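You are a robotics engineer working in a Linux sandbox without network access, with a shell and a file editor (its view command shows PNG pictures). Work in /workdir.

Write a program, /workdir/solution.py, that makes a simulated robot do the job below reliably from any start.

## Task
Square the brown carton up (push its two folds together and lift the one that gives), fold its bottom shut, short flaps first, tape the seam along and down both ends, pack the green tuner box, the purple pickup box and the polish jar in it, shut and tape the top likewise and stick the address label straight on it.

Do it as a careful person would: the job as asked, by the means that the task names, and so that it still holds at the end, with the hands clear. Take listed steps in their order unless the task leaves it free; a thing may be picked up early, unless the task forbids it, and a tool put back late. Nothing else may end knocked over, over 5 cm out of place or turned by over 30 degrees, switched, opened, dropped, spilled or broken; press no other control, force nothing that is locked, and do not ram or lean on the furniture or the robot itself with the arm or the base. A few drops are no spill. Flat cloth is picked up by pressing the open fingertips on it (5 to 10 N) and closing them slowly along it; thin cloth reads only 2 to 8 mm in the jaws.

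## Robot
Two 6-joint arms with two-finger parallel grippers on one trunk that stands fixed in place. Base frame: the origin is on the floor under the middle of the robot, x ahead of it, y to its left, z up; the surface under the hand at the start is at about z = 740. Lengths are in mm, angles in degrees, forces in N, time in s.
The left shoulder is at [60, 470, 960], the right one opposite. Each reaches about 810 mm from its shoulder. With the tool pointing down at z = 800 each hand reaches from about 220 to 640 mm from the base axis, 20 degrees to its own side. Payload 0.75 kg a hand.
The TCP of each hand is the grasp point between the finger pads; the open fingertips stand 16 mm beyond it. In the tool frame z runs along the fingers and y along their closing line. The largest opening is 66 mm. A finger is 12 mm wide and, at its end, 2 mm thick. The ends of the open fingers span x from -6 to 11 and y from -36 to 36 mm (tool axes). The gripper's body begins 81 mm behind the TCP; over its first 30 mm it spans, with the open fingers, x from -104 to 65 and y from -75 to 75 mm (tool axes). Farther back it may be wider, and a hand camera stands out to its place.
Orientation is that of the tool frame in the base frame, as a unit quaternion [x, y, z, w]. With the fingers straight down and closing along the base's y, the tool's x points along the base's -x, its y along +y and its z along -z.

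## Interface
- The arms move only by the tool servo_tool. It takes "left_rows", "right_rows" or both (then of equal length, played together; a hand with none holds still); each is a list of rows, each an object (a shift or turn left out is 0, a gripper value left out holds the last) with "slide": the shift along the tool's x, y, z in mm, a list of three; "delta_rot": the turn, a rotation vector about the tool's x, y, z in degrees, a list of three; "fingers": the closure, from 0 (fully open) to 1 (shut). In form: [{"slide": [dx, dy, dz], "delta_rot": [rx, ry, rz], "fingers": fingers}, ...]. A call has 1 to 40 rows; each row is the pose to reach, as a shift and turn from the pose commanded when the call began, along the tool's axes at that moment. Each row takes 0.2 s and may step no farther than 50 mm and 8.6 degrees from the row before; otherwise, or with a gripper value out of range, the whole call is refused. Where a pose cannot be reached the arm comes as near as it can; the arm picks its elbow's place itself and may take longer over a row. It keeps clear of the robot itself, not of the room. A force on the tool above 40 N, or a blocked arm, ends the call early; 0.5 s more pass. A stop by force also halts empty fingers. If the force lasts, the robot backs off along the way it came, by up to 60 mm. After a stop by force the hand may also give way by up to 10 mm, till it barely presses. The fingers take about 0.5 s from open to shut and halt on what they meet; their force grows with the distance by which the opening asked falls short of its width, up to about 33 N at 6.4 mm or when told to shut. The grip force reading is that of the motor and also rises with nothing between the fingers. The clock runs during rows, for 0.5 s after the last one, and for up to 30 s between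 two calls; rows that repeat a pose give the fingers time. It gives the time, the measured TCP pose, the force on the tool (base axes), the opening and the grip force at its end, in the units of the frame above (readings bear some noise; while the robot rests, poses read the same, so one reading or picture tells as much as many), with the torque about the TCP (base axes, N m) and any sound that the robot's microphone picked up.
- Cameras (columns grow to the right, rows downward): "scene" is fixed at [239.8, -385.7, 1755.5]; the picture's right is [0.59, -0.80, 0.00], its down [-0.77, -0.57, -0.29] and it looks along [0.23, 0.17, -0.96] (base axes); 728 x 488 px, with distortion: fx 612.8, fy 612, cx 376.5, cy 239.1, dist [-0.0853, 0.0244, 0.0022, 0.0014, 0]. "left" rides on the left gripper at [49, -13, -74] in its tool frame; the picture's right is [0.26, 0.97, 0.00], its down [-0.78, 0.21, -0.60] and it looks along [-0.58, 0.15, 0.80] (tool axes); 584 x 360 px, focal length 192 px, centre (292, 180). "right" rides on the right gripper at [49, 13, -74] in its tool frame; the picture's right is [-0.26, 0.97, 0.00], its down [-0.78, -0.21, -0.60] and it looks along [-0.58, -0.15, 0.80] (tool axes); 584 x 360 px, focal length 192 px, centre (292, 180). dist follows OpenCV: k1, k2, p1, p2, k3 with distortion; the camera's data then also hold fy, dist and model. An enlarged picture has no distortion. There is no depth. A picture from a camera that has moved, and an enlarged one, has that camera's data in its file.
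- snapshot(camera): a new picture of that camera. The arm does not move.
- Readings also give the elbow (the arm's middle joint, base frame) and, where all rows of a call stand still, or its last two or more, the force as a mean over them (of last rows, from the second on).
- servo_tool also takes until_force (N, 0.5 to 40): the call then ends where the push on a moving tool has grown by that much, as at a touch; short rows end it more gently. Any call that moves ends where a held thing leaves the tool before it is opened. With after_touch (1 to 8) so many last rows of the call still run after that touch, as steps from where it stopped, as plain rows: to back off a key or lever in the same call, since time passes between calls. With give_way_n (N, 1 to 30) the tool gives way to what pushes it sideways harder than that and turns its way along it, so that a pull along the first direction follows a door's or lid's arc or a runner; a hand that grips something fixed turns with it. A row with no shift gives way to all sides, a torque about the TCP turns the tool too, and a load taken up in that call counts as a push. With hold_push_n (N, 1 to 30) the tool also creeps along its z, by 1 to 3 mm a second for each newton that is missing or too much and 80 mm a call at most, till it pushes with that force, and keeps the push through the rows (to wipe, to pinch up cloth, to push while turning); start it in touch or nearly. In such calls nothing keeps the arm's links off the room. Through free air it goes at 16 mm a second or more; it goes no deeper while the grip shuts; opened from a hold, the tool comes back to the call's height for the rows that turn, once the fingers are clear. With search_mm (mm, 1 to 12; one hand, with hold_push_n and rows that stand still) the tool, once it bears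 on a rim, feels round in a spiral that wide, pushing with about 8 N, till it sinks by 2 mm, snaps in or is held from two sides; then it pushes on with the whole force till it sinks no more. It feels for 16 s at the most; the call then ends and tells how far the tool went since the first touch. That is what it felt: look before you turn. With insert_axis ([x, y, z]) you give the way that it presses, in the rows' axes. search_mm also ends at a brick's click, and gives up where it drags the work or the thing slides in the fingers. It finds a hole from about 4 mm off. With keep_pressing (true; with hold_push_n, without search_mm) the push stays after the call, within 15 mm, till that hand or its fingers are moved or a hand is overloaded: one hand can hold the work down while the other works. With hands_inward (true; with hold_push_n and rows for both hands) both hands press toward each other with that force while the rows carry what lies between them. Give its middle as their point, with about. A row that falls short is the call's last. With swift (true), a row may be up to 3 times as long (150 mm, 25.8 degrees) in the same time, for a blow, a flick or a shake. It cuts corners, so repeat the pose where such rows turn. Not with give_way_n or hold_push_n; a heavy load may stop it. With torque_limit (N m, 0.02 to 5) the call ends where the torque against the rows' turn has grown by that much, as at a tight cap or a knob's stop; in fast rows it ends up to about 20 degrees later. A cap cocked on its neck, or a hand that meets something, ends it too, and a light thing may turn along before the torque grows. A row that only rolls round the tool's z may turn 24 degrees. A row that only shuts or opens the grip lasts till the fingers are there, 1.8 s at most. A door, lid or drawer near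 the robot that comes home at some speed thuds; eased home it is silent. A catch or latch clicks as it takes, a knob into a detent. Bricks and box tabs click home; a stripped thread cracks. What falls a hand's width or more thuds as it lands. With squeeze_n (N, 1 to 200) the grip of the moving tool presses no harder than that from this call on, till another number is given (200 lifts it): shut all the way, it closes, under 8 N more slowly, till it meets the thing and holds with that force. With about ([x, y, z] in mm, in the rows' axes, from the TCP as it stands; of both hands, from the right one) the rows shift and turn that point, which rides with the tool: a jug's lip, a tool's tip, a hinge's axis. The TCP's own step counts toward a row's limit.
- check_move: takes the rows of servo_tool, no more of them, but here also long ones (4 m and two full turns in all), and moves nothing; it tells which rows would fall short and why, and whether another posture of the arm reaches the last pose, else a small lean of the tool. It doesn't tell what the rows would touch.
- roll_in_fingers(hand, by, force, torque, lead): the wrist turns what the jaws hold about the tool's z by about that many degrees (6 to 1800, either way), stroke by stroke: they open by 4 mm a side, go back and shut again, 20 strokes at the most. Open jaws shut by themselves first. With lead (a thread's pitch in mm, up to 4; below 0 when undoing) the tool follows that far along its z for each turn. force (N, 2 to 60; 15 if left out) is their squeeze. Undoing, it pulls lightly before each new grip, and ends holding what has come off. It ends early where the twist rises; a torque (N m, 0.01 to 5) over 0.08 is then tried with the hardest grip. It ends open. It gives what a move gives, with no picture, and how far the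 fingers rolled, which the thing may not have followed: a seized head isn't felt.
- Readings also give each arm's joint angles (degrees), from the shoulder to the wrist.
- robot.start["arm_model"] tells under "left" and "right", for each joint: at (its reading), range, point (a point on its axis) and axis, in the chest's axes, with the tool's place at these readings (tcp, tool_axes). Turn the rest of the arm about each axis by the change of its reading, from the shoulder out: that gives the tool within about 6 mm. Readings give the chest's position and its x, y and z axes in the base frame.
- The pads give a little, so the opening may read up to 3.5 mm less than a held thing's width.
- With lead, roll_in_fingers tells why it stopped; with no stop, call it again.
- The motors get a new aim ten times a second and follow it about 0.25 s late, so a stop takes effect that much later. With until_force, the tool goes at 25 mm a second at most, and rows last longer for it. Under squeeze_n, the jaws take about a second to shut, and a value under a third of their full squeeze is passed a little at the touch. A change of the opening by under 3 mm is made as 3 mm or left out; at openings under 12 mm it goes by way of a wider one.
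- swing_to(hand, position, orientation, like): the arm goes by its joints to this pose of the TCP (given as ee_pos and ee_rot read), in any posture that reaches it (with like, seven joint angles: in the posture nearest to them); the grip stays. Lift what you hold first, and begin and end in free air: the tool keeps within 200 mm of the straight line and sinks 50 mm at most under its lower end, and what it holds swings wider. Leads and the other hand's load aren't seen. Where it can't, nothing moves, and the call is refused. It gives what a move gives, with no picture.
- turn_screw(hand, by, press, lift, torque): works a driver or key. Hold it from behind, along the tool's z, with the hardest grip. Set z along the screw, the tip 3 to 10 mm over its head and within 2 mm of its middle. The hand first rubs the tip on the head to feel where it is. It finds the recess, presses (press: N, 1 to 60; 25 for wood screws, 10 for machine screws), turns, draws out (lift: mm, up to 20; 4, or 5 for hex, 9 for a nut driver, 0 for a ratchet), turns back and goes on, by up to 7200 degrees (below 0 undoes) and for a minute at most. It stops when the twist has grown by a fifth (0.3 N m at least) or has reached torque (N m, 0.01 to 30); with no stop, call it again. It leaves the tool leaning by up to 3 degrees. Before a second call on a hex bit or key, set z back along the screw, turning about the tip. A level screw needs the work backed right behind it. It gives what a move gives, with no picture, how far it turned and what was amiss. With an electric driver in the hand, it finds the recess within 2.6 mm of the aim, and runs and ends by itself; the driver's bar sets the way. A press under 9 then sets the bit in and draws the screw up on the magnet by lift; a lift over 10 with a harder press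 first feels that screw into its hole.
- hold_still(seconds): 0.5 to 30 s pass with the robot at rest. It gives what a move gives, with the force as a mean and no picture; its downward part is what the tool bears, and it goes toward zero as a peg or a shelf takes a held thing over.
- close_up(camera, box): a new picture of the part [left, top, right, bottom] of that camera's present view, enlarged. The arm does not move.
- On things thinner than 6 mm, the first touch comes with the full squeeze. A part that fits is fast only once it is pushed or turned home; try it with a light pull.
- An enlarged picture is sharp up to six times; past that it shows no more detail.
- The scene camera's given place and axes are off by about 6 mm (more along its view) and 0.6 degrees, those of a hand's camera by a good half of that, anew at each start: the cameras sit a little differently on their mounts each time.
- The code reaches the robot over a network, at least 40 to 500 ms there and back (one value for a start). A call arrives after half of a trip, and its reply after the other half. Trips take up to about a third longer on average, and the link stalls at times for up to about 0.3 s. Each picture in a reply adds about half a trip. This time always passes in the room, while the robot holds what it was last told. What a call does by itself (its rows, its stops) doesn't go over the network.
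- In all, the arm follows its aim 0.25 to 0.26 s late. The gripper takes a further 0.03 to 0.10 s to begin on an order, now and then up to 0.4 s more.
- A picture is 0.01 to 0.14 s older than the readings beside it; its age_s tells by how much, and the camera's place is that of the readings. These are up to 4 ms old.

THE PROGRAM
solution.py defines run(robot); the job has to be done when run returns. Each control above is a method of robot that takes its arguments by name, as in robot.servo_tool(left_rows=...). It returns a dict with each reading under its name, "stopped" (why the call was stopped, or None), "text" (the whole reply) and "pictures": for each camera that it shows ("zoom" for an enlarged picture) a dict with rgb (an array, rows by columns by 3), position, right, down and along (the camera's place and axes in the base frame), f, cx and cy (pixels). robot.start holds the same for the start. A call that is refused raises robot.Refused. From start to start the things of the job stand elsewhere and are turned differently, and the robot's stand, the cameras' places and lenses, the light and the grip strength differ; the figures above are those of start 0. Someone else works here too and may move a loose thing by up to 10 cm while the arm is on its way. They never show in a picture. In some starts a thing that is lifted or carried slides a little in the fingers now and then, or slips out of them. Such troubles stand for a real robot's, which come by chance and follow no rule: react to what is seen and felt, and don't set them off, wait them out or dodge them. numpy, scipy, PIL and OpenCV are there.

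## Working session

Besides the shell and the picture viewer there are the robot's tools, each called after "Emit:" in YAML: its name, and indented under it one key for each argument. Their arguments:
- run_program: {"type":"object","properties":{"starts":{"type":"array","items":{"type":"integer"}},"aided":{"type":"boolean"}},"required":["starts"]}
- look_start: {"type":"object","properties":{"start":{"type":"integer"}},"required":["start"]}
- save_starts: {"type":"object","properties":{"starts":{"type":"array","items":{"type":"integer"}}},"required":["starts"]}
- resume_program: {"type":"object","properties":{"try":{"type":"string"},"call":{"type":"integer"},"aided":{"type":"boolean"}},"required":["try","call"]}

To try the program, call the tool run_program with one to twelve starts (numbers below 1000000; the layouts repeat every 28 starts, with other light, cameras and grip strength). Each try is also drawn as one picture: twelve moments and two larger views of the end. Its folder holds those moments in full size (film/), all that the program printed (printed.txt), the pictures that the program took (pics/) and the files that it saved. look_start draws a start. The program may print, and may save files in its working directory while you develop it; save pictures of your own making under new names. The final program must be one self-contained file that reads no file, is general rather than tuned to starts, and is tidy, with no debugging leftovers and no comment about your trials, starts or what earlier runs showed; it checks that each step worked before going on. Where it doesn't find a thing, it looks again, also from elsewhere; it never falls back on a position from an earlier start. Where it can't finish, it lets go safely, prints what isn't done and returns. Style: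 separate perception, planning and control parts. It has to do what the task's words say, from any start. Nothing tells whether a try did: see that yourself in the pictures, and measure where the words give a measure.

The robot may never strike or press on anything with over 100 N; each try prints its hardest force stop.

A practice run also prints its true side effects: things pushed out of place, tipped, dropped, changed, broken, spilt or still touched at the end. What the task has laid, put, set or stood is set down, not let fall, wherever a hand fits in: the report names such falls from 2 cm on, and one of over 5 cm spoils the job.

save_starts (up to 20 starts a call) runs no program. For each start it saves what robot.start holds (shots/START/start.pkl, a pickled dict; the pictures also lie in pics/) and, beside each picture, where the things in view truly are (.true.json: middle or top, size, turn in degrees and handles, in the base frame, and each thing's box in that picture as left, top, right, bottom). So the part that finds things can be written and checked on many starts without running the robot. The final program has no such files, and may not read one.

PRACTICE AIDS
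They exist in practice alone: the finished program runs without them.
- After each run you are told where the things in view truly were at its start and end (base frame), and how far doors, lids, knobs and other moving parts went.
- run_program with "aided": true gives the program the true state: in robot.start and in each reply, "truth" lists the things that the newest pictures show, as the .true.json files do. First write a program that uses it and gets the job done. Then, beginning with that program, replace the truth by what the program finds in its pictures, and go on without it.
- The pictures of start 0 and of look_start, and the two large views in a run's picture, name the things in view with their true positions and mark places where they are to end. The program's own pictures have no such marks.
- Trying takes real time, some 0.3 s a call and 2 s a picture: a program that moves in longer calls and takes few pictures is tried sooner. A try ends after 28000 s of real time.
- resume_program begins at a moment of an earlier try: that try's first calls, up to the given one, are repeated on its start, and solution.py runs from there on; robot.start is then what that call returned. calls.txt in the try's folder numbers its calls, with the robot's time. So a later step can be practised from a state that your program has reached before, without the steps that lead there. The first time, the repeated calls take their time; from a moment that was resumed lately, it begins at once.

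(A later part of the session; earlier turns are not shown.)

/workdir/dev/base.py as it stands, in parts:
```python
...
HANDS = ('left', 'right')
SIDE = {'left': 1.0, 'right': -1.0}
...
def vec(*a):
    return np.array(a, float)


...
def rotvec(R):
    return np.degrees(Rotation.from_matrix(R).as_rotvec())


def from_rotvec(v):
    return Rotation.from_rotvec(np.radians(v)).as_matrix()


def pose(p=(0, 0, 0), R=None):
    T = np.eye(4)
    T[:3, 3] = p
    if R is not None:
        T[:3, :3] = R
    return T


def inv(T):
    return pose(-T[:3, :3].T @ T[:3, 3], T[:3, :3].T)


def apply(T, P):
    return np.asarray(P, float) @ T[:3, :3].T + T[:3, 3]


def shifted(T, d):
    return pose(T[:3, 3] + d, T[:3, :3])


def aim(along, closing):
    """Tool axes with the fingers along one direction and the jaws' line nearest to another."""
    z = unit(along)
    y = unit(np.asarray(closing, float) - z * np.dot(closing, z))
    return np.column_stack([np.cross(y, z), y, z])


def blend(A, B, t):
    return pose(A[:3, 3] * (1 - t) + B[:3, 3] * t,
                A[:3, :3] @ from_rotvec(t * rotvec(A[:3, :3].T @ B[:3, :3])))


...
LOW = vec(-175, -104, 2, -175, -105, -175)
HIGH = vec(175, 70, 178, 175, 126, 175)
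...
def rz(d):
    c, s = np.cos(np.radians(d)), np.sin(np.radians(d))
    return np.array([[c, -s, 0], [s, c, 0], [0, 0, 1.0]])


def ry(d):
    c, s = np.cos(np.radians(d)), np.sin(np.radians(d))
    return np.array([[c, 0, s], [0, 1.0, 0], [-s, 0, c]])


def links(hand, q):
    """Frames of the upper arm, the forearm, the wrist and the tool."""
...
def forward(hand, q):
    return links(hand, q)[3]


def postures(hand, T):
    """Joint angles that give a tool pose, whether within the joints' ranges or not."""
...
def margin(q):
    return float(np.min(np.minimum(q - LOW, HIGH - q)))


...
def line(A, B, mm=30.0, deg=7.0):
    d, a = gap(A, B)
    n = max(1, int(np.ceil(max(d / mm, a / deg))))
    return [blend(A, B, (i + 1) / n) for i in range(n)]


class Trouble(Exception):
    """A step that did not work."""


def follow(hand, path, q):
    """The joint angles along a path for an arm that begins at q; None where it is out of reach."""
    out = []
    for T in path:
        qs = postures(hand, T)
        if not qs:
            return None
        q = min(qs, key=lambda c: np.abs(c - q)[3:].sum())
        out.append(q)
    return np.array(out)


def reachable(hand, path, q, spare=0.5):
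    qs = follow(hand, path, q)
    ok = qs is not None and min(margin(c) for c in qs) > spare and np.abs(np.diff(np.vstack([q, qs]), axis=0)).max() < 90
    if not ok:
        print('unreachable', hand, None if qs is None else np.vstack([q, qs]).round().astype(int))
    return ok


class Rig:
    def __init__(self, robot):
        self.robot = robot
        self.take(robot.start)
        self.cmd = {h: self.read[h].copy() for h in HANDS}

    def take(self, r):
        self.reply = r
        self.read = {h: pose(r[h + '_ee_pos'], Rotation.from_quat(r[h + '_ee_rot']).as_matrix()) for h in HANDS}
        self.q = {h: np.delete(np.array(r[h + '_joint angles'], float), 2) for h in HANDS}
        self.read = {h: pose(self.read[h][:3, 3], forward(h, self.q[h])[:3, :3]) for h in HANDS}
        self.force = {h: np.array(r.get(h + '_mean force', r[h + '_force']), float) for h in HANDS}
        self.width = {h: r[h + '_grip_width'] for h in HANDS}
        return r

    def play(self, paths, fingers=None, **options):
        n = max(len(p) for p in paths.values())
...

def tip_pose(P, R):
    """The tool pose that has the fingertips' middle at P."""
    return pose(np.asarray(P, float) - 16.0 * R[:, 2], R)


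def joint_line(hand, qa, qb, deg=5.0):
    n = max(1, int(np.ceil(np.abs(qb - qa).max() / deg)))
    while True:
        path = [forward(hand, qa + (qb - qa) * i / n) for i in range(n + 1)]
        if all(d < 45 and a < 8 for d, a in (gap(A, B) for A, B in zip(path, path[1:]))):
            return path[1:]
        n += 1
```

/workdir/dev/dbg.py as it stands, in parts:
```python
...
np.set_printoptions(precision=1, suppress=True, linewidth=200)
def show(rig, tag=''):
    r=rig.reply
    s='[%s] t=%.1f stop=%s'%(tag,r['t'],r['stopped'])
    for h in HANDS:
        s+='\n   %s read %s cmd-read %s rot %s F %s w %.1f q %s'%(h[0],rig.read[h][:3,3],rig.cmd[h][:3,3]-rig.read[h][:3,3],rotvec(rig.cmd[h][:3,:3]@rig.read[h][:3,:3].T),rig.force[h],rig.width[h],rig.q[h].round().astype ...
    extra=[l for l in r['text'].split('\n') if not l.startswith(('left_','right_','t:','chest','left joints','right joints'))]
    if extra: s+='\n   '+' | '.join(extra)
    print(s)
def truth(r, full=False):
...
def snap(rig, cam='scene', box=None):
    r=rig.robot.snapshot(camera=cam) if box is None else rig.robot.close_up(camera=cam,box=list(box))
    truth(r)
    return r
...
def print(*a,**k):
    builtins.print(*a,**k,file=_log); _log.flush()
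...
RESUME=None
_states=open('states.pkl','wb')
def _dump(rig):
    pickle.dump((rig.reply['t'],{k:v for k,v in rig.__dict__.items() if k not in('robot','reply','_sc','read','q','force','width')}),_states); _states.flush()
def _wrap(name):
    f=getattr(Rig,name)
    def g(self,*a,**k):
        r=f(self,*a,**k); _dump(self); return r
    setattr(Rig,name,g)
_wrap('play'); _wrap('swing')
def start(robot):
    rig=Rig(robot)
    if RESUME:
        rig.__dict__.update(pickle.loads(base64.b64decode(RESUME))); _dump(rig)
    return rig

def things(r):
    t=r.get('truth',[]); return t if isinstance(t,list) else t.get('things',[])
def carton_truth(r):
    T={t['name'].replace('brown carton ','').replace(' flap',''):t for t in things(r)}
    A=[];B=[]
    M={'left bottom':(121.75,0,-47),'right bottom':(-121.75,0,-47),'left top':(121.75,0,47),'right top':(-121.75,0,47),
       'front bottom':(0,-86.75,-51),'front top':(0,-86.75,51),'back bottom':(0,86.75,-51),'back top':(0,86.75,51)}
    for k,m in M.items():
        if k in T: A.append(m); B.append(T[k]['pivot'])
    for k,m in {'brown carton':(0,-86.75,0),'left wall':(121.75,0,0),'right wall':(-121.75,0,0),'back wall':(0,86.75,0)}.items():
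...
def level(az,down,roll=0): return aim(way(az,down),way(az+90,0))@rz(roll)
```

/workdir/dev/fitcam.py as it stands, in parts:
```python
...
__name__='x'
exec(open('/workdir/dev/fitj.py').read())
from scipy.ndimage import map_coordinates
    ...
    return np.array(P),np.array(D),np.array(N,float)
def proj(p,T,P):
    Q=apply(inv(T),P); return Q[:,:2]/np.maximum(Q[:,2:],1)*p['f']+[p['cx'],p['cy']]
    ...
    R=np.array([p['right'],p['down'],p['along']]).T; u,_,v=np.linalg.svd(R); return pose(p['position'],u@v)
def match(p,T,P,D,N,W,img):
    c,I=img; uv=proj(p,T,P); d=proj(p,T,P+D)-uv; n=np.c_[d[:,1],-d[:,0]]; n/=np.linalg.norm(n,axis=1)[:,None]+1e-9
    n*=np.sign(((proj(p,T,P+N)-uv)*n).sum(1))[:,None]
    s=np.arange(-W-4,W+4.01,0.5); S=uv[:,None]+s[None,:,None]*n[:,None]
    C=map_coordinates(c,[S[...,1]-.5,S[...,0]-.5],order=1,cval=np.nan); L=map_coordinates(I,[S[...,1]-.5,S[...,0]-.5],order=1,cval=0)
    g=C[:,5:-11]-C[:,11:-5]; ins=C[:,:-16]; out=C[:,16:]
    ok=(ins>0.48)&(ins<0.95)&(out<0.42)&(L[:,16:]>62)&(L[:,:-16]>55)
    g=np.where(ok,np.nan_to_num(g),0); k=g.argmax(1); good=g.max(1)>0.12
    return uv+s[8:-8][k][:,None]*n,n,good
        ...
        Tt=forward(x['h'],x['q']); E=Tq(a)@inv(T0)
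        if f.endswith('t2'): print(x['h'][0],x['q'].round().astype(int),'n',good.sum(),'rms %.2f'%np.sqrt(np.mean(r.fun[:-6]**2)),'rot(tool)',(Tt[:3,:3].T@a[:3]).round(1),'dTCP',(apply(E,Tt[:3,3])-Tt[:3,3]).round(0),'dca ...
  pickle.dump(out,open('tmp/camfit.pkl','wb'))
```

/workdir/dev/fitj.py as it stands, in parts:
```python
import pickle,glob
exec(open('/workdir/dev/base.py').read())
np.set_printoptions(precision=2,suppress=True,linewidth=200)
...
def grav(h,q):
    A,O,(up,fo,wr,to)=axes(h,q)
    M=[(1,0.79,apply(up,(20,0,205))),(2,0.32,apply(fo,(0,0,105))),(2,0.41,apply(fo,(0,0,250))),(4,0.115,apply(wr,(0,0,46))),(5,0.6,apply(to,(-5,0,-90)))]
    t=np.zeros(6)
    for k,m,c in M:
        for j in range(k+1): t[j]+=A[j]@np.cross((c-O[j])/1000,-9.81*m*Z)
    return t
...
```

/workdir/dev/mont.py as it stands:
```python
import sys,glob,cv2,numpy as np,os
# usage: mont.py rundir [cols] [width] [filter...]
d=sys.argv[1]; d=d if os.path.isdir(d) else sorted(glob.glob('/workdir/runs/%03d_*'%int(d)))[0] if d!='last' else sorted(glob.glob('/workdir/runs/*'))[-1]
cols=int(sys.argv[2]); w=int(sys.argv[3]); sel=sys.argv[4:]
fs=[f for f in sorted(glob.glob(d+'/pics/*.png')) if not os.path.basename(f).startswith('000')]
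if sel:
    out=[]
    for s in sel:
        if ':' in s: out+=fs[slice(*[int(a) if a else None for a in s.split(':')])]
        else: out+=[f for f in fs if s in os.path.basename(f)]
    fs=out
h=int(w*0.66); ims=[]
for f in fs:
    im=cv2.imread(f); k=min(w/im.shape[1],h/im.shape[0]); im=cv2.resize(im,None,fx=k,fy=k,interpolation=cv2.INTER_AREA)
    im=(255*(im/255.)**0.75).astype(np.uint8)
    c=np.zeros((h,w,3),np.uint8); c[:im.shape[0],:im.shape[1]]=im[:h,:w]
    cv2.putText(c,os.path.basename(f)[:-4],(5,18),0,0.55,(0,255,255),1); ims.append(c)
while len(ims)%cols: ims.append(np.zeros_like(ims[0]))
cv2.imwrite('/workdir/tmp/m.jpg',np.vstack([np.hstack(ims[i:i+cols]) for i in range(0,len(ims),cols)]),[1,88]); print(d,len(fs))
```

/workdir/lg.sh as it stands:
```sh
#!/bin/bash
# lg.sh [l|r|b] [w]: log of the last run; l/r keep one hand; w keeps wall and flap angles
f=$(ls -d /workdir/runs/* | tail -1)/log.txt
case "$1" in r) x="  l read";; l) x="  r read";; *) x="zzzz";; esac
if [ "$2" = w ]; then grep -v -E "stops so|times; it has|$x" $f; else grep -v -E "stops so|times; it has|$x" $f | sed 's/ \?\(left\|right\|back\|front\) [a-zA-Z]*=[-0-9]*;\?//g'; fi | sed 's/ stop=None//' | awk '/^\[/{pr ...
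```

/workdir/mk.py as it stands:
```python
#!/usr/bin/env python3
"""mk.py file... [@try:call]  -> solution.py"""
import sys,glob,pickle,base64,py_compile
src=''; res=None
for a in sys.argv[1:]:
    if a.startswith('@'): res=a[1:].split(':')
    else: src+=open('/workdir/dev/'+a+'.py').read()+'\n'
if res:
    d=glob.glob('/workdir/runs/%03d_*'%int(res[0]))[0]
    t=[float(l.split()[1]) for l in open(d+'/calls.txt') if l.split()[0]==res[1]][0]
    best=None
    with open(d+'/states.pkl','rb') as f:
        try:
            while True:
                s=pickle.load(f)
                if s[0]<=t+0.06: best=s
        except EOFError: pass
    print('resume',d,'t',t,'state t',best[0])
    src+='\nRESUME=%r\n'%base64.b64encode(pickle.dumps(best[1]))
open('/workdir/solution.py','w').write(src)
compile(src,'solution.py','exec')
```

```bash
cd /workdir; cat > dev/fitcam2.py <<'E'
__name__='x'
exec(open('/workdir/dev/fitj.py').read())
src=open('/workdir/dev/fitcam.py').read(); exec(src[src.index('def proj'):src.index('def match')])
np.set_printoptions(precision=1,suppress=True,linewidth=220)
D=pickle.load(open('tmp/camfit.pkl','rb'))
for x in D:
    x['G']=grav(x['h'],x['q']); x['M0']=inv(forward(x['h'],x['q']))@x['T0']; x['s']=np.sign(x['q']-x['qprev'])
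def model(x,a,terms):
    q=x['q'].copy(); k=0; M=x['M0']; B=np.eye(4)
    if 'off' in terms: q+=a[k:k+6]; k+=6
    if 'cam' in terms: M=M@pose(a[k+3:k+6]*3,from_rotvec(a[k:k+3]*0.15)); k+=6
    if 'sag' in terms: q[1:5]+=a[k:k+4]*x['G'][1:5]*vec(.1,.1,1,1); k+=4
    if 'lash' in terms: q[3:5]+=a[k:k+2]*np.tanh(x['G'][3:5]/0.03); k+=2
    if 'dir' in terms: q+=a[k:k+6]*x['s']; k+=6
    if 'gain' in terms: q+=a[k:k+6]*(x['q']-vec(35,20,85,0,80,0))/57; k+=6
    if 'base' in terms: s=vec(60,470*SIDE[x['h']],960); B=pose(s+3*a[k+3:k+6],from_rotvec(a[k:k+3]))@pose(-s); k+=6
    if 'tool' in terms: M=pose(3*a[k+3:k+6],from_rotvec(a[k:k+3]))@M; k+=6
    return B@forward(x['h'],q)@M
N=dict(off=6,cam=6,sag=4,lash=2,dir=6,gain=6,base=6,tool=6)
for run in sorted({x['run'] for x in D}):
  for h in HANDS:
    d=[x for x in D if x['run']==run and x['h']==h and np.abs(x['a'][3:]).max()<25]
    for terms in (['off','cam'],['off','cam','sag'],['off','cam','sag','lash'],['off','cam','sag','gain'],['off','cam','sag','dir'],['off','tool','sag','base']):
        n=sum(N[t] for t in terms)
        def res(a): return np.concatenate([((proj(x['pic'],model(x,a,terms),x['P'][::3])-x['m'][::3])*x['n'][::3]).sum(1) for x in d]+[a*0.7])
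        r=least_squares(res,np.zeros(n),loss='soft_l1',max_nfev=15)
        print(run[-7:],h[0],len(d),'+'.join(terms[1:]),'med %.2f'%np.median(np.abs(r.fun[:-n])),'rms %.2f'%np.std(r.fun[:-n]),r.x[:6],r.x[6:12],r.x[12:])
E
time python3 dev/fitcam2.py
```

```text
start11 l 15 cam med 0.44 rms 1.01 [ 1.8 -0.2  0.1 -4.7 -1.1  5.2] [ 1.1  0.1 -0.1 -1.2 -1.4 -0.2] []
start11 l 15 cam+sag med 0.44 rms 1.00 [ 1.8  0.3  0.2 -4.7 -1.   5.2] [ 0.5  0.4  0.1 -1.2 -1.3 -0.4] [-0.4 -0.8 -0.1 -0. ]
start11 l 15 cam+sag+lash med 0.43 rms 1.00 [ 1.8  0.3  0.  -4.7 -1.   5.2] [ 0.6  0.3  0.  -1.3 -1.3 -0.5] [-0.3 -0.3 -0.2 -0.4  0.   0.1]
start11 l 15 cam+sag+gain med 0.43 rms 0.97 [ 1.8  0.3 -0.5 -4.6 -0.9  5.3] [ 2.2  0.4  0.  -0.9 -1.1 -0.4] [-0.4  0.7  0.5  0.3  0.1  0.7  0.6  0.3  0.3  0.4]
start11 l 15 cam+sag+dir med 0.47 rms 0.97 [ 1.7  0.2  0.5 -4.7 -1.1  5.2] [ 0.8  0.3  0.  -1.4 -1.3 -0.2] [-0.4 -1.3 -0.1  0.5 -0.   0.  -0.  -0.   0.  -0. ]
start11 l 15 tool+sag+base med 0.45 rms 0.91 [ 0.6  0.3 -0.2 -4.8 -0.7  2.4] [-0.7 -1.6 -0.1  0.1 -0.1  0.8] [-0.6 -2.4 -0.7 -1.1 -0.3  0.3 -2.4  0.6 -1.1  0.2]
start11 r 17 cam med 0.54 rms 0.99 [ 0.8 -0.3  0.6 -1.6 -1.4 -0.4] [ 1.9  3.8  0.8  0.1  0.5 -1.9] []
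start11 r 17 cam+sag med 0.49 rms 0.96 [ 0.7 -0.3  0.7 -1.5 -1.4 -0.5] [ 1.8  3.5  0.8  0.1  0.4 -1.8] [-0.  -0.3  0.3 -0.4]
start11 r 17 cam+sag+lash med 0.48 rms 0.93 [ 0.7 -0.4  0.5 -1.6 -1.3 -0.6] [ 1.8  3.9  1.1 -0.1  0.4 -1.7] [ 0.1  0.4 -0.3 -0.5  0.2  0. ]
start11 r 17 cam+sag+gain med 0.47 rms 0.91 [ 0.7 -0.5  0.3 -1.6 -1.2 -0.5] [ 2.8  3.7  1.1  0.   0.4 -1.2] [-0.1  0.7 -1.5 -1.   0.4 -0.  -0.2 -1.  -0.4  0.1]
start11 r 17 cam+sag+dir med 0.49 rms 0.95 [ 0.7 -0.2  0.4 -1.5 -1.4 -0.5] [ 1.7  3.5  0.8  0.1  0.4 -1.7] [-0.2  0.5  0.4 -0.7  0.   0.   0.   0.  -0.  -0. ]
start11 r 17 tool+sag+base med 0.45 rms 0.87 [ 0.6  0.6 -0.  -1.6 -1.7 -0.2] [-0.6  0.9  0.3  0.2  0.2  0.6] [ 0.6  0.9 -2.1  3.5 -0.3  0.  -0.2  0.5  1.3 -0.1]
_start2 l 17 cam med 0.43 rms 1.82 [ 1.   1.1 -1.2 -4.5  1.7 -2.9] [ 1.5 -1.1 -0.5  0.3 -0.1 -1.4] []
_start2 l 17 cam+sag med 0.43 rms 1.61 [ 1.   1.9  2.9 -4.3  1.8 -3.1] [ 0.1  0.6  0.7  0.1 -0.2 -1.5] [ -0.7 -12.7   0.1   2.1]
_start2 l 17 cam+sag+lash med 0.42 rms 1.60 [ 1.   1.7  2.5 -4.3  1.7 -3. ] [ 0.3  0.4  0.5  0.2 -0.2 -1.4] [ -0.6 -11.3   0.    1.5   0.    0.2]
_start2 l 17 cam+sag+gain med 0.40 rms 1.50 [ 1.1  4.1  0.3 -4.3  1.8 -3. ] [-0.7  0.1  0.6  0.  -0.5 -1.7] [-3.8 -5.9  0.1  3.7 -0.2  2.1  0.7 -0.1  1.   0. ]
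_start2 l 17 cam+sag+dir med 0.43 rms 1.61 [ 1.   1.7  3.3 -4.2  1.7 -3.1] [-0.1  0.7  0.9  0.1 -0.1 -1.3] [ -0.6 -13.4   0.    2.3  -0.   -0.   -0.   -0.1   0.   -0. ]
_start2 l 17 tool+sag+base med 0.41 rms 1.59 [ 0.7  0.9  2.6 -4.2  2.1 -1.4] [ -0.6 -11.8  -0.4   1.8   0.6  -0. ] [-0.7  1.3  0.3 -2.6 -0.1 -0.   1.4  1.  -0.2 -2. ]
_start2 r 15 cam med 0.70 rms 1.34 [-0.3  0.1  0.1  1.3 -0.9 -1.7] [-1.1  1.   0.4 -1.5  1.  -2.9] []
_start2 r 15 cam+sag med 0.67 rms 1.28 [-0.3 -0.1  0.4  1.3 -1.  -1.8] [-1.5  0.8  0.3 -1.5  1.  -3. ] [ 0.4 -0.6  0.1 -0.4]
_start2 r 15 cam+sag+lash med 0.65 rms 1.27 [-0.3 -0.1  0.3  1.3 -0.9 -1.8] [-1.7  0.9  0.4 -1.6  1.  -2.9] [ 0.4 -0.3 -0.2 -0.5  0.1  0. ]
_start2 r 15 cam+sag+gain med 0.65 rms 1.21 [-0.2 -0.   0.8  1.2 -0.9 -1.8] [-0.4  2.3  0.8 -1.8  1.1 -2.4] [-0.5 -0.9 -1.9 -0.2  0.5  0.1 -0.4 -1.2 -0.2  0.1]
_start2 r 15 cam+sag+dir med 0.62 rms 1.25 [-0.4  0.1  0.6  1.3 -1.  -1.8] [-1.   0.7  0.2 -1.3  1.2 -3.1] [ 0.1 -1.2  0.  -0.4  0.1  0.1 -0.  -0.  -0.  -0. ]
_start2 r 15 tool+sag+base med 0.57 rms 1.16 [ 0.1  1.7 -1.2  1.1 -1.2 -0.8] [-1.1  1.4 -0.2  0.2  0.4  0.5] [ 0.1 -1.  -2.3  3.7  0.4 -0.3 -0.8  0.5 -0.8 -0.7]
_start4 l 17 cam med 0.67 rms 4.62 [ 2.1  0.2  0.3 -2.5 -4.3  2.9] [-4.6  0.2 -0.9  0.1 -0.1 -2.4] []
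_start4 l 17 cam+sag med 0.56 rms 4.56 [ 2.  -2.1  1.6 -2.5 -4.6  2.8] [-2.1  0.1 -1.1 -0.2 -0.6 -0.5] [ 1.2  0.4  1.2 -0.9]
_start4 l 17 cam+sag+lash med 0.53 rms 4.48 [ 1.9 -1.8  1.8 -2.4 -4.5  2.7] [-2.8  0.6 -0.5 -0.3 -0.8 -0.5] [ 0.9 -0.4  1.3  0.1 -0.  -0.3]
_start4 l 17 cam+sag+gain med 0.51 rms 4.64 [ 1.8 -2.5  1.  -2.5 -4.2  2.9] [-1.9 -0.1 -1.4 -0.1 -0.8 -0.6] [ 2.2  0.4 -1.3 -0.5  0.5 -0.2  0.3 -1.4  0.3  0.4]
_start4 l 17 cam+sag+dir med 0.58 rms 4.52 [ 2.  -2.5  2.6 -2.4 -4.5  2.8] [-3.   0.4 -0.6 -0.2 -0.3  0. ] [ 1.3 -1.4  0.9 -1.1 -0.  -0.1 -0.  -0.2 -0.  -0.3]
_start4 l 17 tool+sag+base med 0.47 rms 4.55 [ 0.6 -2.5  0.8 -2.7 -4.2  1.2] [ 1.1  0.   0.2 -0.9  0.4  0.2] [-0.6 -3.9 -1.1 -3.8  0.3 -0.3 -1.2  0.3  0.7 -1.2]
_start4 r 17 cam med 0.63 rms 1.12 [ 0.4  0.1 -0.1 -0.7 -0.1 -3.2] [-1.1  1.3  0.2 -1.2  1.2 -0.9] []
_start4 r 17 cam+sag med 0.63 rms 1.09 [ 0.4  0.6 -0.2 -0.7 -0.2 -3.2] [-1.8  0.5 -0.1 -1.   1.1 -1.3] [-0.2 -0.2 -0.2 -0.7]
_start4 r 17 cam+sag+lash med 0.61 rms 1.07 [ 0.4  0.5 -0.3 -0.8 -0.1 -3.2] [-2.   0.8  0.1 -1.2  1.  -1.2] [-0.2  0.3 -0.7 -0.7  0.1 -0. ]
_start4 r 17 cam+sag+gain med 0.55 rms 0.99 [ 0.5  0.   0.1 -0.9  0.1 -3.2] [-0.8  1.2  0.5 -1.2  0.8 -0.5] [ 0.2 -1.  -3.9 -0.6  0.5 -0.4 -0.3 -2.2 -0.2  0.1]
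_start4 r 17 cam+sag+dir med 0.62 rms 1.07 [ 0.4  0.7 -0.1 -0.7 -0.2 -3.2] [-1.6  0.5 -0.1 -0.9  1.2 -1.3] [-0.4 -0.3 -0.2 -0.8  0.   0.  -0.   0.  -0.  -0.1]
_start4 r 17 tool+sag+base med 0.51 rms 1.01 [ 0.4  1.2 -1.1 -0.8 -0.2 -1.5] [-0.9  1.1 -0.6 -0.4  0.   0.8] [ 0.4  0.3 -1.7  2.8  0.2 -0.4 -1.5 -0.3 -0.6 -0.4]
real	0m8.387s
user	0m16.540s
sys	0m0.048s
```

```bash
cd /workdir; python3 - <<'E'
src=open('/workdir/dev/fitcam2.py').read(); exec(src[:src.index('for run in')])
def way(az,down): return vec(np.cos(np.radians(az))*np.cos(np.radians(down)),np.sin(np.radians(az))*np.cos(np.radians(down)),-np.sin(np.radians(down)))
for run in sorted({x['run'] for x in D}):
  for h in HANDS:
    d=[x for x in D if x['run']==run and x['h']==h]
    terms=['off','cam']; n=12
    for it in range(2):
        def res(a): return np.concatenate([((proj(x['pic'],model(x,a,terms),x['P'][::3])-x['m'][::3])*x['n'][::3]).sum(1) for x in d]+[a*0.7])
        r=least_squares(res,np.zeros(n),loss='soft_l1',max_nfev=15)
        e=[np.percentile(np.abs(((proj(x['pic'],model(x,r.x,terms),x['P'])-x['m'])*x['n']).sum(1)),85) for x in d]
        d=[x for x,k in zip(d,e) if k<2.5]
    print(run[-7:],h[0],len(d),'rms %.2f'%np.std(r.fun[:-n]),r.x[:6].round(2).tolist(),(r.x[6:9]*.15).round(2).tolist(),r.x[9:]*3)
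    o=[]
    for P in ((350,200,760),(450,100,760),(400,0,760),(400,0,950),(550,250,800),(330,170,1000)):
        q=postures(h,pose(vec(*P)*(1,SIDE[h],1),aim(-Z,Y)))[0]; o.append((forward(h,q+r.x[:6])-forward(h,q))[:3,3].round())
    print('     ',*o)
E
```

```text
start11 l 17 rms 1.01 [1.78, -0.26, 0.17, -4.73, -1.1, 5.17] [0.18, -0.03, -0.05] [-3.3 -4.1 -0.2]Traceback (most recent call last):
  File "<stdin>", line 15, in <module>
IndexError: list index out of range
```

```bash
cd /workdir; python3 - <<'E'
src=open('/workdir/dev/fitcam2.py').read(); exec(src[:src.index('for run in')])
for run in sorted({x['run'] for x in D}):
  for h in HANDS:
    d=[x for x in D if x['run']==run and x['h']==h]
    terms=['off','cam']; n=12
    for it in range(2):
        def res(a): return np.concatenate([((proj(x['pic'],model(x,a,terms),x['P'][::3])-x['m'][::3])*x['n'][::3]).sum(1) for x in d]+[a*0.7])
        r=least_squares(res,np.zeros(n),loss='soft_l1',max_nfev=15)
        e=[np.percentile(np.abs(((proj(x['pic'],model(x,r.x,terms),x['P'])-x['m'])*x['n']).sum(1)),85) for x in d]
        d=[x for x,k in zip(d,e) if k<2.5]
    print(run[-7:],h[0],len(d),'rms %.2f'%np.std(r.fun[:-n]),r.x[:6].round(2).tolist(),(r.x[6:9]*.15).round(2).tolist(),r.x[9:]*3, d[0]['M0'][:3,3])
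    o=[]
    for P in ((350,200,760),(450,100,760),(400,0,760),(400,0,950),(500,250,800),(330,170,1000)):
        q=postures(h,pose(vec(*P)*(1,SIDE[h],1),aim(-Z,Y)))
        if q: q=q[0]; o.append((forward(h,q+r.x[:6])-forward(h,q))[:3,3].round())
    print('     ',*o)
E
```

```text
start11 l 17 rms 1.01 [1.78, -0.26, 0.17, -4.73, -1.1, 5.17] [0.18, -0.03, -0.05] [-3.3 -4.1 -0.2] [ 49.2 -12.3 -74.3]
      [ 1. -4.  2.] [ 1. -5.  2.] [ 0. -5.  2.] [ 3. -3.  2.] [ 5. -0.  2.]
start11 r 17 rms 0.99 [0.76, -0.29, 0.62, -1.6, -1.38, -0.44] [0.28, 0.57, 0.11] [ 0.4  1.6 -5.7] [ 48.3  13.2 -74.6]
      [-0.  2. -0.] [ 0.  3. -0.] [-0.  4. -0.] [ 1.  2. -0.] [ 1.  1. -1.]
_start2 l 16 rms 0.87 [0.97, 0.73, -0.66, -4.55, 1.42, -2.95] [0.34, -0.18, -0.08] [ 0.3 -0.1 -3. ] [ 50.3 -13.5 -73.7]
      [ 1.  4. -2.] [ 1.  6. -3.] [ 2.  6. -3.] [ 0.  6. -3.] [ 6.  7. -1.]
_start2 r 16 rms 1.17 [-0.3, 0.32, 0.03, 1.27, -0.89, -1.79] [-0.14, 0.25, 0.1] [-5.2  4.  -9.6] [ 48.1  13.5 -74.6]
      [ 1.  2. -2.] [ 1.  2. -3.] [ 0.  2. -3.] [ 1.  2. -3.] [ 1.  4. -2.]
_start4 l 13 rms 1.08 [2.06, -0.17, 0.81, -2.35, -4.48, 2.88] [-0.83, 0.14, 0.06] [ 0.1 -0.9 -6. ] [ 50.1 -12.9 -74.1]
      [  1. -14.  -1.] [ -1. -17.  -2.] [ -4. -18.  -2.] [  5. -15.  -2.] [  3. -14.  -2.]
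_start4 r 17 rms 1.12 [0.37, 0.15, -0.07, -0.75, -0.08, -3.17] [-0.17, 0.2, 0.04] [-3.6  3.5 -2.6] [ 48.1  12.5 -74.8]
      [-0.  1. -1.] [-1.  1. -1.] [-1.  1. -1.] [-0.  1. -1.] [ 0.  1. -1.]
```

```bash
cd /workdir; cp dev/base.py dev/base_old.py; python3 - <<'E'
s=open('dev/base.py').read()
a=s.index('class Trouble'); b=s.index('def tip_pose')
new='''class Trouble(Exception):
    """A step that did not work."""


def follow(hand, path, q):
    """The joint angles along a path for an arm that begins at q; None where it is out of reach."""
    out = []
    for T in path:
        qs = postures(hand, T)
        if not qs:
            return None
        q = min(qs, key=lambda c: np.abs(c - q)[3:].sum())
        out.append(q)
    return np.array(out)


def shoulder_load(hand, q):
    """The torque of the arm's weight about the shoulder, in N m."""
    upper, fore, wrist, tool = links(hand, q)
    masses = ((0.79, apply(upper, (20, 0, 205))), (0.73, apply(fore, (0, 0, 186))), (0.715, apply(tool, (-5, 0, -100))))
    out = rz(-SIDE[hand] * q[0])[:, 0]
    return 9.81e-3 * sum(m * out @ (p - upper[:3, 3]) for m, p in masses)


class Arm:
    """One arm: where it truly is, where it is wanted, and the order that makes up for offsets, sag and friction."""

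    def __init__(self, hand):
        self.hand = hand
        self.offset = np.zeros(6)
        self.bias = np.zeros(6)
        self.drag = np.zeros(6)
        self.read = self.want = self.sent = None

    @property
    def q(self):
        return self.read + self.offset

    @property
    def at(self):
        return forward(self.hand, self.q)

    @property
    def goal(self):
        return forward(self.hand, self.want)

    @property
    def lag(self):
        return self.goal[:3, 3] - self.at[:3, 3]

    def stay(self):
        self.want, self.sent, self.drag = self.q, forward(self.hand, self.read), np.zeros(6)

    def order(self, q, drag):
        load = shoulder_load(self.hand, q)
        sag = vec(0, 0.15 - 0.1025 * load, -0.08, 0, 0, 0)
        friction = vec(0.15, 0.57 + 0.0825 * load, 0.5, 0.27, 0.33, 0.18)
        return np.clip(q - self.offset + sag + self.bias + drag * friction, LOW + 0.3, HIGH - 0.3)

    def orders(self, qs):
        want, drag, out = self.want, self.drag, []
        for q in qs:
            drag = np.clip(drag + (q - want) / 0.25, -1, 1)
            want = q
            out.append((want, drag, forward(self.hand, self.order(q, drag))))
        return out


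class Rig:
    """The two arms, driven by true poses."""

    def __init__(self, robot):
        self.robot = robot
        self.arm = {h: Arm(h) for h in HANDS}
        self.take(robot.start)
        for arm in self.arm.values():
            arm.stay()

    def take(self, reply):
        self.reply = reply
        for h, arm in self.arm.items():
            arm.read = np.delete(np.array(reply[h + '_joint angles'], float), 2)
            arm.force = np.array(reply.get(h + '_mean force', reply[h + '_force']), float)
            arm.width = reply[h + '_grip_width']
        return reply

    def goal(self, hand):
        return self.arm[hand].goal

    def at(self, hand):
        return self.arm[hand].at

    def play(self, paths, fingers=None, **options):
        """Takes the hands through their poses, one pose a row."""
        joints = {}
        for h, path in paths.items():
            qs = follow(h, path, self.arm[h].want)
            if qs is None or min(margin(q) for q in qs) < 0 or np.abs(np.diff(np.vstack([self.arm[h].want, qs]), axis=0)).max() > 90:
                print('unreachable', h, None if qs is None else np.vstack([self.arm[h].want, qs]).round().astype(int))
                raise Trouble('the %s hand cannot reach' % h)
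            joints[h] = list(qs)
        return self.drive(joints, fingers, **options)

    def drive(self, joints, fingers=None, **options):
        n = max(len(qs) for qs in joints.values())
        plan = {h: self.arm[h].orders(qs + qs[-1:] * (n - len(qs))) for h, qs in joints.items()}
        steps, last = [], {h: self.arm[h].sent for h in plan}
        for i in range(n):
            k = max(len(line(last[h], plan[h][i][2], 48.0, 8.3)) for h in plan)
            steps += [{h: (*plan[h][i][:2], blend(last[h], plan[h][i][2], (j + 1) / k)) for h in plan} for j in range(k)]
            last = {h: plan[h][i][2] for h in plan}
        for first in range(0, len(steps), 40):
            part, rows = steps[first:first + 40], {}
            for h in plan:
                moves = [inv(self.arm[h].sent) @ step[h][2] for step in part]
                grip = {'fingers': float(fingers[h])} if fingers and h in fingers else {}
                rows[h + '_rows'] = [{'slide': D[:3, 3].tolist(), 'delta_rot': rotvec(D[:3, :3]).tolist(), **grip} for D in moves]
            reply = self.take(self.robot.servo_tool(**rows, **options))
            stop = reply['stopped']
            row = re.search(r'row (\\d+)', stop or '')
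            for h in plan:
                arm = self.arm[h]
                arm.want, arm.drag, arm.sent = part[min(int(row.group(1)), len(part)) - 1 if row else -1][h]
                if stop and (len(plan) == 1 or h in stop or not row):
                    arm.stay()
            if stop:
                break
        return reply

    def move(self, hand, *targets, mm=30.0, deg=7.0, fingers=None, **options):
        path = route(self.goal(hand), targets, mm, deg)
        return self.play({hand: path}, None if fingers is None else {hand: fingers}, **options)

    def both(self, L, R, mm=30.0, deg=7.0, fingers=None, **options):
        ends = {'left': L, 'right': R}
        n = max(len(line(self.goal(h), T, mm, deg)) for h, T in ends.items())
        return self.play({h: [blend(self.goal(h), T, (i + 1) / n) for i in range(n)] for h, T in ends.items()}, fingers, **options)

    def grip(self, hand, closure, rows=3, **options):
        return self.drive({hand: [self.arm[hand].want] * rows}, {hand: closure}, **options)

    def swing(self, hand, q):
        arm = self.arm[hand]
        drag = np.clip((q - arm.q) / 0.25, -1, 1)
        order = arm.order(q, drag)
        T = forward(hand, order)
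        reply = self.take(self.robot.swing_to(hand=hand, position=T[:3, 3].tolist(), like=np.insert(order, 2, 0.0).tolist(),
                                              orientation=Rotation.from_matrix(T[:3, :3]).as_quat().tolist()))
        arm.want, arm.drag, arm.sent = q, drag, T
        if reply['stopped']:
            arm.stay()
        return reply

    def trim(self, hand):
        """In free air: takes what the arm still lags, as under a load, into its later orders."""
        arm = self.arm[hand]
        arm.bias = np.clip(arm.bias + arm.want - arm.q, -6, 6)


def route(A, targets, mm=30.0, deg=7.0):
    path = []
    for B in targets:
        path += line(A, B, mm, deg)
        A = B
    return path


'''
open('dev/base.py','w').write(s[:a]+new+s[b:])
d=open('dev/dbg.py').read()
a=d.index('def show'); b=d.index("    extra=")
d=d[:a]+'''def show(rig, tag=''):
    r=rig.reply
    s='[%s] t=%.1f stop=%s'%(tag,r['t'],r['stopped'])
    for h in HANDS:
        A=rig.arm[h]
        s+='\\n   %s read tip %s lag %s rot %s F %s w %.1f q %s'%(h[0],apply(A.at,(0,0,16)).round().astype(int),A.lag.round().astype(int),rotvec(A.goal[:3,:3]@A.at[:3,:3].T).round().astype(int),A.force.round().astype(int),A.width,A.q.round().astype(int))
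'''+d[b:]
a=d.index('def _dump'); b=d.index('def things')
d=d[:a]+'''MEMO={}
def _dump(rig):
    pickle.dump((rig.reply['t'],{'arms':{h:dict(a.__dict__) for h,a in rig.arm.items()},'memo':MEMO}),_states); _states.flush()
def _wrap(name):
    f=getattr(Rig,name)
    def g(self,*a,**k):
        r=f(self,*a,**k); _dump(self); return r
    setattr(Rig,name,g)
_wrap('drive'); _wrap('swing')
OFF4={'left':vec(1.2,0.1,0.5,-2.5,-4.4,2.9),'right':vec(0.37,0.15,-0.07,-0.75,-0.08,-3.17)}
def start(robot,off=OFF4):
    rig=Rig(robot)
    for h in HANDS: rig.arm[h].offset=off[h].copy(); rig.arm[h].stay()
    if RESUME:
        st=pickle.loads(base64.b64decode(RESUME))
        if 'cmd' in st:
            for h in HANDS: rig.arm[h].sent=st['cmd'][h]
        else:
            for h in HANDS: rig.arm[h].__dict__.update(st['arms'][h])
            MEMO.update(st['memo'])
        rig.take(robot.start); _dump(rig)
    return rig
'''+d[b:]
open('dev/dbg.py','w').write(d)
E
python3 - <<'E'
src=open('/workdir/dev/fitcam2.py').read(); exec(src[:src.index('for run in')])
import os
d=[x for x in D if x['run'].endswith('t4') and x['h']=='left']
print([np.round(x['a'],0).tolist() for x in d])
q0=postures('left',pose((400,100,800),aim(-Z,Y)))[0]
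terms=['off','cam']; n=12
for it in range(3):
    def res(a): return np.concatenate([((proj(x['pic'],model(x,a,terms),x['P'][::3])-x['m'][::3])*x['n'][::3]).sum(1) for x in d]+[a*0.7,(forward('left',q0+a[:6])-forward('left',q0))[:3,3]*2])
    r=least_squares(res,np.zeros(n),loss='linear' if it else 'soft_l1',max_nfev=15)
    e=[np.percentile(np.abs(((proj(x['pic'],model(x,r.x,terms),x['P'])-x['m'])*x['n']).sum(1)),85) for x in d]
    print(np.round(e,1),r.x,r.fun[-3:]/2)
    d=[x for x,k in zip(d,e) if k<3]
E
```

```text
[[0.0, -4.0, 1.0, -4.0, -0.0, -2.0], [-2.0, -3.0, 3.0, -12.0, -5.0, -10.0], [-4.0, -4.0, 1.0, -13.0, -6.0, -5.0], [-3.0, -3.0, 2.0, -12.0, -17.0, 2.0], [-4.0, -4.0, -1.0, -13.0, -10.0, 1.0], [-1.0, -4.0, 3.0, -9.0, -6.0, -8.0], [-2.0, -4.0, 0.0, -9.0, -8.0, 3.0], [-3.0, -4.0, 0.0, -9.0, -7.0, -0.0], [-1.0, -4.0, 1.0, -3.0, -6.0, -4.0], [-1.0, -4.0, 2.0, -6.0, -3.0, -4.0], [-4.0, -2.0, -2.0, -16.0, -13.0, 2.0], [-5.0, -2.0, -2.0, -15.0, -11.0, 2.0], [-2.0, -4.0, 1.0, -9.0, -6.0, -0.0], [-1.0, -4.0, 2.0, -10.0, -9.0, -6.0], [-5.0, -7.0, 3.0, -12.0, -3.0, 11.0], [-1.0, -2.0, 3.0, -6.0, -9.0, -12.0], [-5.0, -3.0, -1.0, -13.0, -9.0, -1.0]]
[ 1.1  1.6  1.6  1.7  1.2  2.8  1.7  1.4  0.9  1.5  0.9  1.   1.4  1.5 20.9  3.8  2.2] [ 2.  -0.   0.6 -2.5 -4.4  2.9 -4.5  0.3 -0.7 -0.  -0.1 -2.2] [ -0.1 -16.3  -1.8]
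[1.1 1.7 1.5 1.6 1.7 3.3 1.7 1.3 1.  1.7 1.1 1.  1.4 1.5 2.4] [ 2.  -0.6  1.4 -2.5 -4.6  2.9 -4.   0.  -0.4 -0.2  0.2 -1.3] [ -1.4 -14.3   0.1]
[0.9 1.8 1.6 1.6 1.6 1.6 1.5 0.7 1.9 1.  1.  1.4 1.5 2.8] [ 1.9 -1.1  2.1 -2.3 -4.8  2.7 -4.6  1.1  0.5 -0.4  0.2 -0.6] [ -2.8 -12.7   1.2]
```

```bash
cd /workdir; sed -i "s/'left':vec(1.2,0.1,0.5,-2.5,-4.4,2.9)/'left':vec(2.0,-0.1,0.7,-2.4,-4.45,2.9)/" dev/dbg.py
cat > dev/e4.py <<'E'
def H(c,phi,d,a=35):
    return {'left':tip_pose(c+(123.5+d)*Y,level(-75,25)),'right':tip_pose(c-(123.5+d)*Y,ry(phi)@level(90,a))}
def run(robot):
    rig=start(robot); show(rig,'resume')
    r=snap(rig); C=carton_truth(r); c=C[:3,3]
    A=H(c+vec(0,0,170),-45,45)
    rig.both(shifted(rig.goal('left'),(0,0,60)),shifted(rig.goal('right'),(0,0,60)),fingers={'left':1,'right':0})
    rig.swing('right',postures('right',A['right'])[1]); rig.swing('left',postures('left',A['left'])[0]); show(rig,'above')
    A=H(c,-45,30); rig.both(A['left'],A['right'],mm=20); show(rig,'beside')
    A=H(c,-45,-7); rig.both(A['left'],A['right'],mm=5); show(rig,'squeeze')
    carton_truth(snap(rig,'scene'))
    c1=vec(430,-215,925)
    def go(ts):
        path={h:[] for h in HANDS}
        for t in ts:
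            u=min(1,t*2.5)
            A=H(c+(c1-c)*u,-45+90*max(0,(t-0.15)/0.85),-7)
            for h in HANDS: path[h].append(A[h])
        rig.play(path); show(rig,'turned'); return carton_truth(snap(rig,'scene'))
    if go(np.arange(1,9)/30)[2,3]<860: return
    go(np.arange(9,31)/30)
    A=H(vec(430,-215,873),45,-7); rig.both(A['left'],A['right'],mm=6); show(rig,'down')
    carton_truth(snap(rig,'scene'))
    A=H(vec(430,-215,878),45,40); rig.both(A['left'],A['right'],mm=6); show(rig,'off')
    carton_truth(snap(rig,'scene'))
E
./mk.py base dbg e4 @11:28
```

```text
resume /workdir/runs/011_start4 t 48.0 state t 47.7
```

Emit:
resume_program:
  try: "011_start4"
  call: 28
  aided: true

```text
start 4: the program ran to its end; ended at 65 s after 9 calls; force stops 0; side effects: parts carton right is still touched; parts carton left is still touched; parts carton right bottom is still touched; picture: runs/018_start4/film.png
truly, at the start (base frame, mm): brown carton middle [445.0, -115.0, 742.0], turned -90.0 degrees; green tuner box middle [444.0, 108.0, 757.0], turned 102.0 degrees; brown carton inside top [400.0, -115.0, 828.0], turned -90.0 degrees; purple pickup box middle [332.0, 126.0, 759.0], turned 155.0 degrees; polish jar middle [353.0, 249.0, 761.0], turned -56.0 degrees; address label middle [516.0, 125.0, 815.0], turned -90.0 degrees; label feeder middle [576.0, 125.0, 777.0], turned -90.0 degrees; brown carton left bottom flap middle [355.0, -80.0, 749.0], turned to 0.0 degrees (shut 90.0, open 0.0); brown carton front bottom flap middle [351.0, -115.0, 742.0], turned to 0.0 degrees (shut 90.0, open 0.0); brown carton back bottom flap middle [351.0, -285.0, 752.0], turned to 0.0 degrees (shut 90.0, open 0.0); brown carton left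 wall middle [445.0, -80.0, 749.0], turned to 2.0 degrees (shut 90.0, open 0.0); brown carton back wall middle [445.0, -285.0, 752.0], turned to 178.0 degrees (shut 90.0, open 0.0); brown carton right bottom flap middle [355.0, -320.0, 745.0], turned to -0.0 degrees (shut 90.0, open 0.0); brown carton right wall middle [445.0, -320.0, 745.0], turned to 2.0 degrees (shut 90.0, open 0.0); brown carton left top flap middle [535.0, -80.0, 749.0], turned to 0.0 degrees (shut 90.0, open 0.0); brown carton front top flap middle [539.0, -115.0, 742.0], turned to 0.0 degrees (shut 90.0, open 0.0)
truly, at the end (base frame, mm): brown carton middle [472.0, -228.0, 742.0], turned -92.0 degrees; green tuner box middle [412.0, -25.0, 757.0], turned 104.0 degrees; brown carton inside top [427.0, -226.0, 828.0], turned -92.0 degrees; purple pickup box middle [332.0, 126.0, 759.0], turned 155.0 degrees; polish jar middle [353.0, 249.0, 761.0], turned -56.0 degrees; address label middle [516.0, 125.0, 815.0], turned -90.0 degrees; brown carton left wall middle [475.0, -102.0, 829.0], turned to 92.2 degrees (shut 90.0, open 0.0); brown carton right wall middle [468.0, -346.0, 829.0], turned to 92.2 degrees (shut 90.0, open 0.0); brown carton left bottom flap middle [386.0, -101.0, 829.0], turned to 1.3 degrees (shut 90.0, open 0.0); brown carton right bottom flap middle [378.0, -342.0, 828.0], turned to 1.4 degrees (shut 90.0, open 0.0); brown carton right top flap middle [558.0, -349.0, 829.0], turned to -0.0 degrees (shut 90.0, open 0.0); brown carton left top flap middle [565.0, -105.0, 829.0], turned to -0.0 degrees (shut 90.0, open 0.0); brown carton back wall middle [472.0, -221.0, 915.0], turned to 87.8 degrees (shut 90.0, open 0.0); brown carton back bottom flap middle [378.0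, -218.0, 915.0], turned to 0.1 degrees (shut 90.0, open 0.0); brown carton back top flap middle [566.0, -224.0, 915.0], turned to 0.0 degrees (shut 90.0, open 0.0); brown carton front bottom flap middle [378.0, -225.0, 742.0], turned to 0.0 degrees (shut 90.0, open 0.0)
truly, parts that move: brown carton left bottom flap turns from 90 (shut) to 0 (open) degrees: 0 at the start, 0 to 1.3 on the way, 1.3 at the end; brown carton front bottom flap turns from 90 (shut) to 0 (open) degrees: 0 at the start, 0 to 0 on the way, 0 at the end; brown carton back bottom flap turns from 90 (shut) to 0 (open) degrees: 0 at the start, 0 to 0.1 on the way, 0.1 at the end; brown carton left wall turns from 90 (shut) to 0 (open) degrees: 2 at the start, 2 to 134.9 on the way, 92.2 at the end; brown carton back wall turns from 90 (shut) to 0 (open) degrees: 178 at the start, 45.1 to 178 on the way, 87.8 at the end; brown carton right bottom flap turns from 90 (shut) to 0 (open) degrees: -0 at the start, -0 to 2 on the way, 1.4 at the end; brown carton right wall turns from 90 (shut) to 0 (open) degrees: 2 at the start, 2 to 134.9 on the way, 92.2 at the end; brown carton left top flap turns from 90 (shut) to 0 (open) degrees: 0 at the start, 0 to 0 on the way, -0 at the end
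```

```bash
cd /workdir; ./lg.sh b w; python3 dev/mont.py last 3 530 -3:
```

```text
[resume] t=48.0   l read tip [394 209 988] lag [0 0 0] rot [0 0 0] F [-1  0  0] w 66.0 q [ 20   1 109  43  59  93]
   r read tip [ 443 -346  934] lag [0 0 0] rot [0 0 0] F [-1  2 -8] w 66.0 q [   2    9  106   35   66 -105]
   truth: C [473.0, -238.0, 742.0] yaw -90.0 tilt 0; back wall=94; back B=0; right wall=85; right B=1; back T=0; right T=0; front B=0; red tape gun [464.0, -541.0, 769.0] yaw 10.0 tilt 0; left wall=85; left B=1
   carton at [ 473.3 -245.2  828.8] ex [ -1. 100.   3.] ez [100.   1.   0.]
[above] t=57.0   l read tip [474 -77 985] lag [-1  0 13] rot [-1 -1  0] F [-9 10  1] w 0.0 q [ 45  36  71  66  30 -78]
   r read tip [ 469 -413  987] lag [ 4 -1 11] rot [ 0 -2  0] F [-7  4  0] w 66.0 q [ -20    8  117 -108  -72   10]
[beside] t=59.7   l read tip [471 -90 815] lag [ 2 -1 14] rot [-1  0  0] F [-8  9  6] w 0.0 q [  46   54   72  104   27 -120]
   r read tip [ 470 -399  823] lag [3 0 6] rot [ 0 -1  0] F [-9  2  6] w 66.0 q [-18  32 122 -94 -65 -21]
[squeeze] t=62.0   l read tip [ 474 -123  812] lag [ 0 -5 17] rot [-1  0  0] F [-10  15   5] w 0.0 q [  48   59   62   95   24 -108]
   r read tip [ 473 -367  822] lag [0 5 6] rot [ 0 -1  1] F [  9  -7 -10] w 66.0 q [-13  31 124 -88 -62 -23]
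   truth: C [475.0, -238.0, 742.0] yaw -88.0 tilt 0; right wall=87; left wall=87; right B=1; left B=1; left T=0; right T=0; back wall=92; red tape gun [464.0, -541.0, 769.0] yaw 10.0 tilt 0; back B=0; front B=0
   carton at [ 475.5 -242.   828.6] ex [ -3. 100.   1.] ez [100.   3.  -0.]
[turned] t=64.7   l read tip [ 448 -103  877] lag [-3 -6 16] rot [-2 -1 -1] F [11 -7 -7] w 0.0 q [  49   45   76   96   22 -108]
   r read tip [ 445 -346  886] lag [-1  5  7] rot [ 1 -1  1] F [-2 -3 -8] w 66.0 q [  -9   16  127 -100  -60    6]
   truth: C [472.0, -228.0, 742.0] yaw -92.0 tilt 0; left wall=92; right wall=92; left B=1; right B=1; right T=0; left T=0; back wall=87; back B=0; back T=0; front B=0
   carton at [ 471.7 -224.   828.8] ex [  3. 100.  -1.] ez [100.  -3.   0.]
/workdir/runs/018_start4 3
```

View /workdir/tmp/m.jpg

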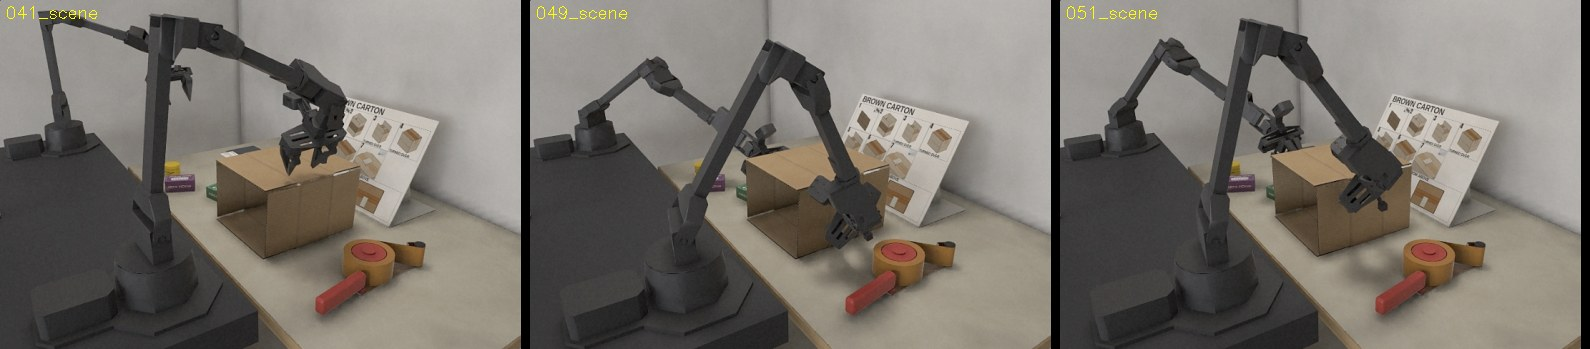

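```bash
cd /workdir; cat > dev/e5.py <<'E'
def run(robot):
    rig=start(robot,{h:np.zeros(6) for h in HANDS}); g=np.random.default_rng(2); data=[]
    park={'left':tip_pose((330,330,1000),level(0,90)),'right':tip_pose((330,-480,1000),level(0,90))}
    for h in HANDS: rig.swing(h,postures(h,park[h])[0])
    def rec(h,qprev,kind):
        A=rig.arm[h]
        qc=follow(h,[A.sent],A.read)[0]
        data.append(dict(h=h,qc=qc,q=A.read.copy(),qprev=qprev,F=A.force,M=rig.reply[h+'_torque'],kind=kind,want=A.want,drag=A.drag))
    for h in HANDS:
        n=0
        while n<14:
            P=vec(g.uniform(300,480),g.uniform(-220,150) if h=='left' else g.uniform(-480,0),g.uniform(860,1000))
            T=tip_pose(P,level(np.degrees(np.arctan2(P[1]-470*SIDE[h],P[0]-60))+g.uniform(-70,70),g.uniform(15,90),g.uniform(-90,90)))
            q=postures(h,T)
            if not q or margin(q[0])<10 or q[0][4]<15 or abs(q[0][3])>130: continue
            if min(apply(T,p)[2] for p in ((-104,0,-110),(0,0,-200),(65,0,-75),(0,75,-80),(0,-75,-80)))<850: continue
            q=q[0]; A=rig.arm[h]; q0=A.read.copy()
            path=joint_line(h,A.want,q,4.0)
            if min(t[2,3] for t in path)<850: continue
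            n+=1
            rig.play({h:path}); rec(h,q0,'far')
            for k in range(3):
                q2=q+g.choice([-1,1],6)*g.uniform(1,2.5,6) if k%2==0 else 2*q-q2
                q0=A.read.copy()
                rig.play({h:joint_line(h,A.want,q2,1.0)}); rec(h,q0,'slow')
        rig.move(h,shifted(rig.goal(h),(0,0,40)))
        rig.swing(h,postures(h,park[h])[0])
    # pressing on the table
    h='right'
    for az,down,P in ((0,90,(380,-450)),(70,50,(380,-450)),(0,50,(380,-450))):
        T=tip_pose((*P,800),level(az,down)); rig.swing(h,postures(h,shifted(T,(0,0,80)))[0]); rig.move(h,T,fingers=1)
        for z in (750,742,738,734,730,726,730,734,738,742,760):
            q0=rig.arm[h].read.copy(); rig.move(h,tip_pose((*P,z),level(az,down)),mm=4); rec(h,q0,'press')
        rig.move(h,shifted(T,(0,0,80)))
    pickle.dump(data,open('cal.pkl','wb'))
E
./mk.py base dbg e5
```

```text
(no output)
```

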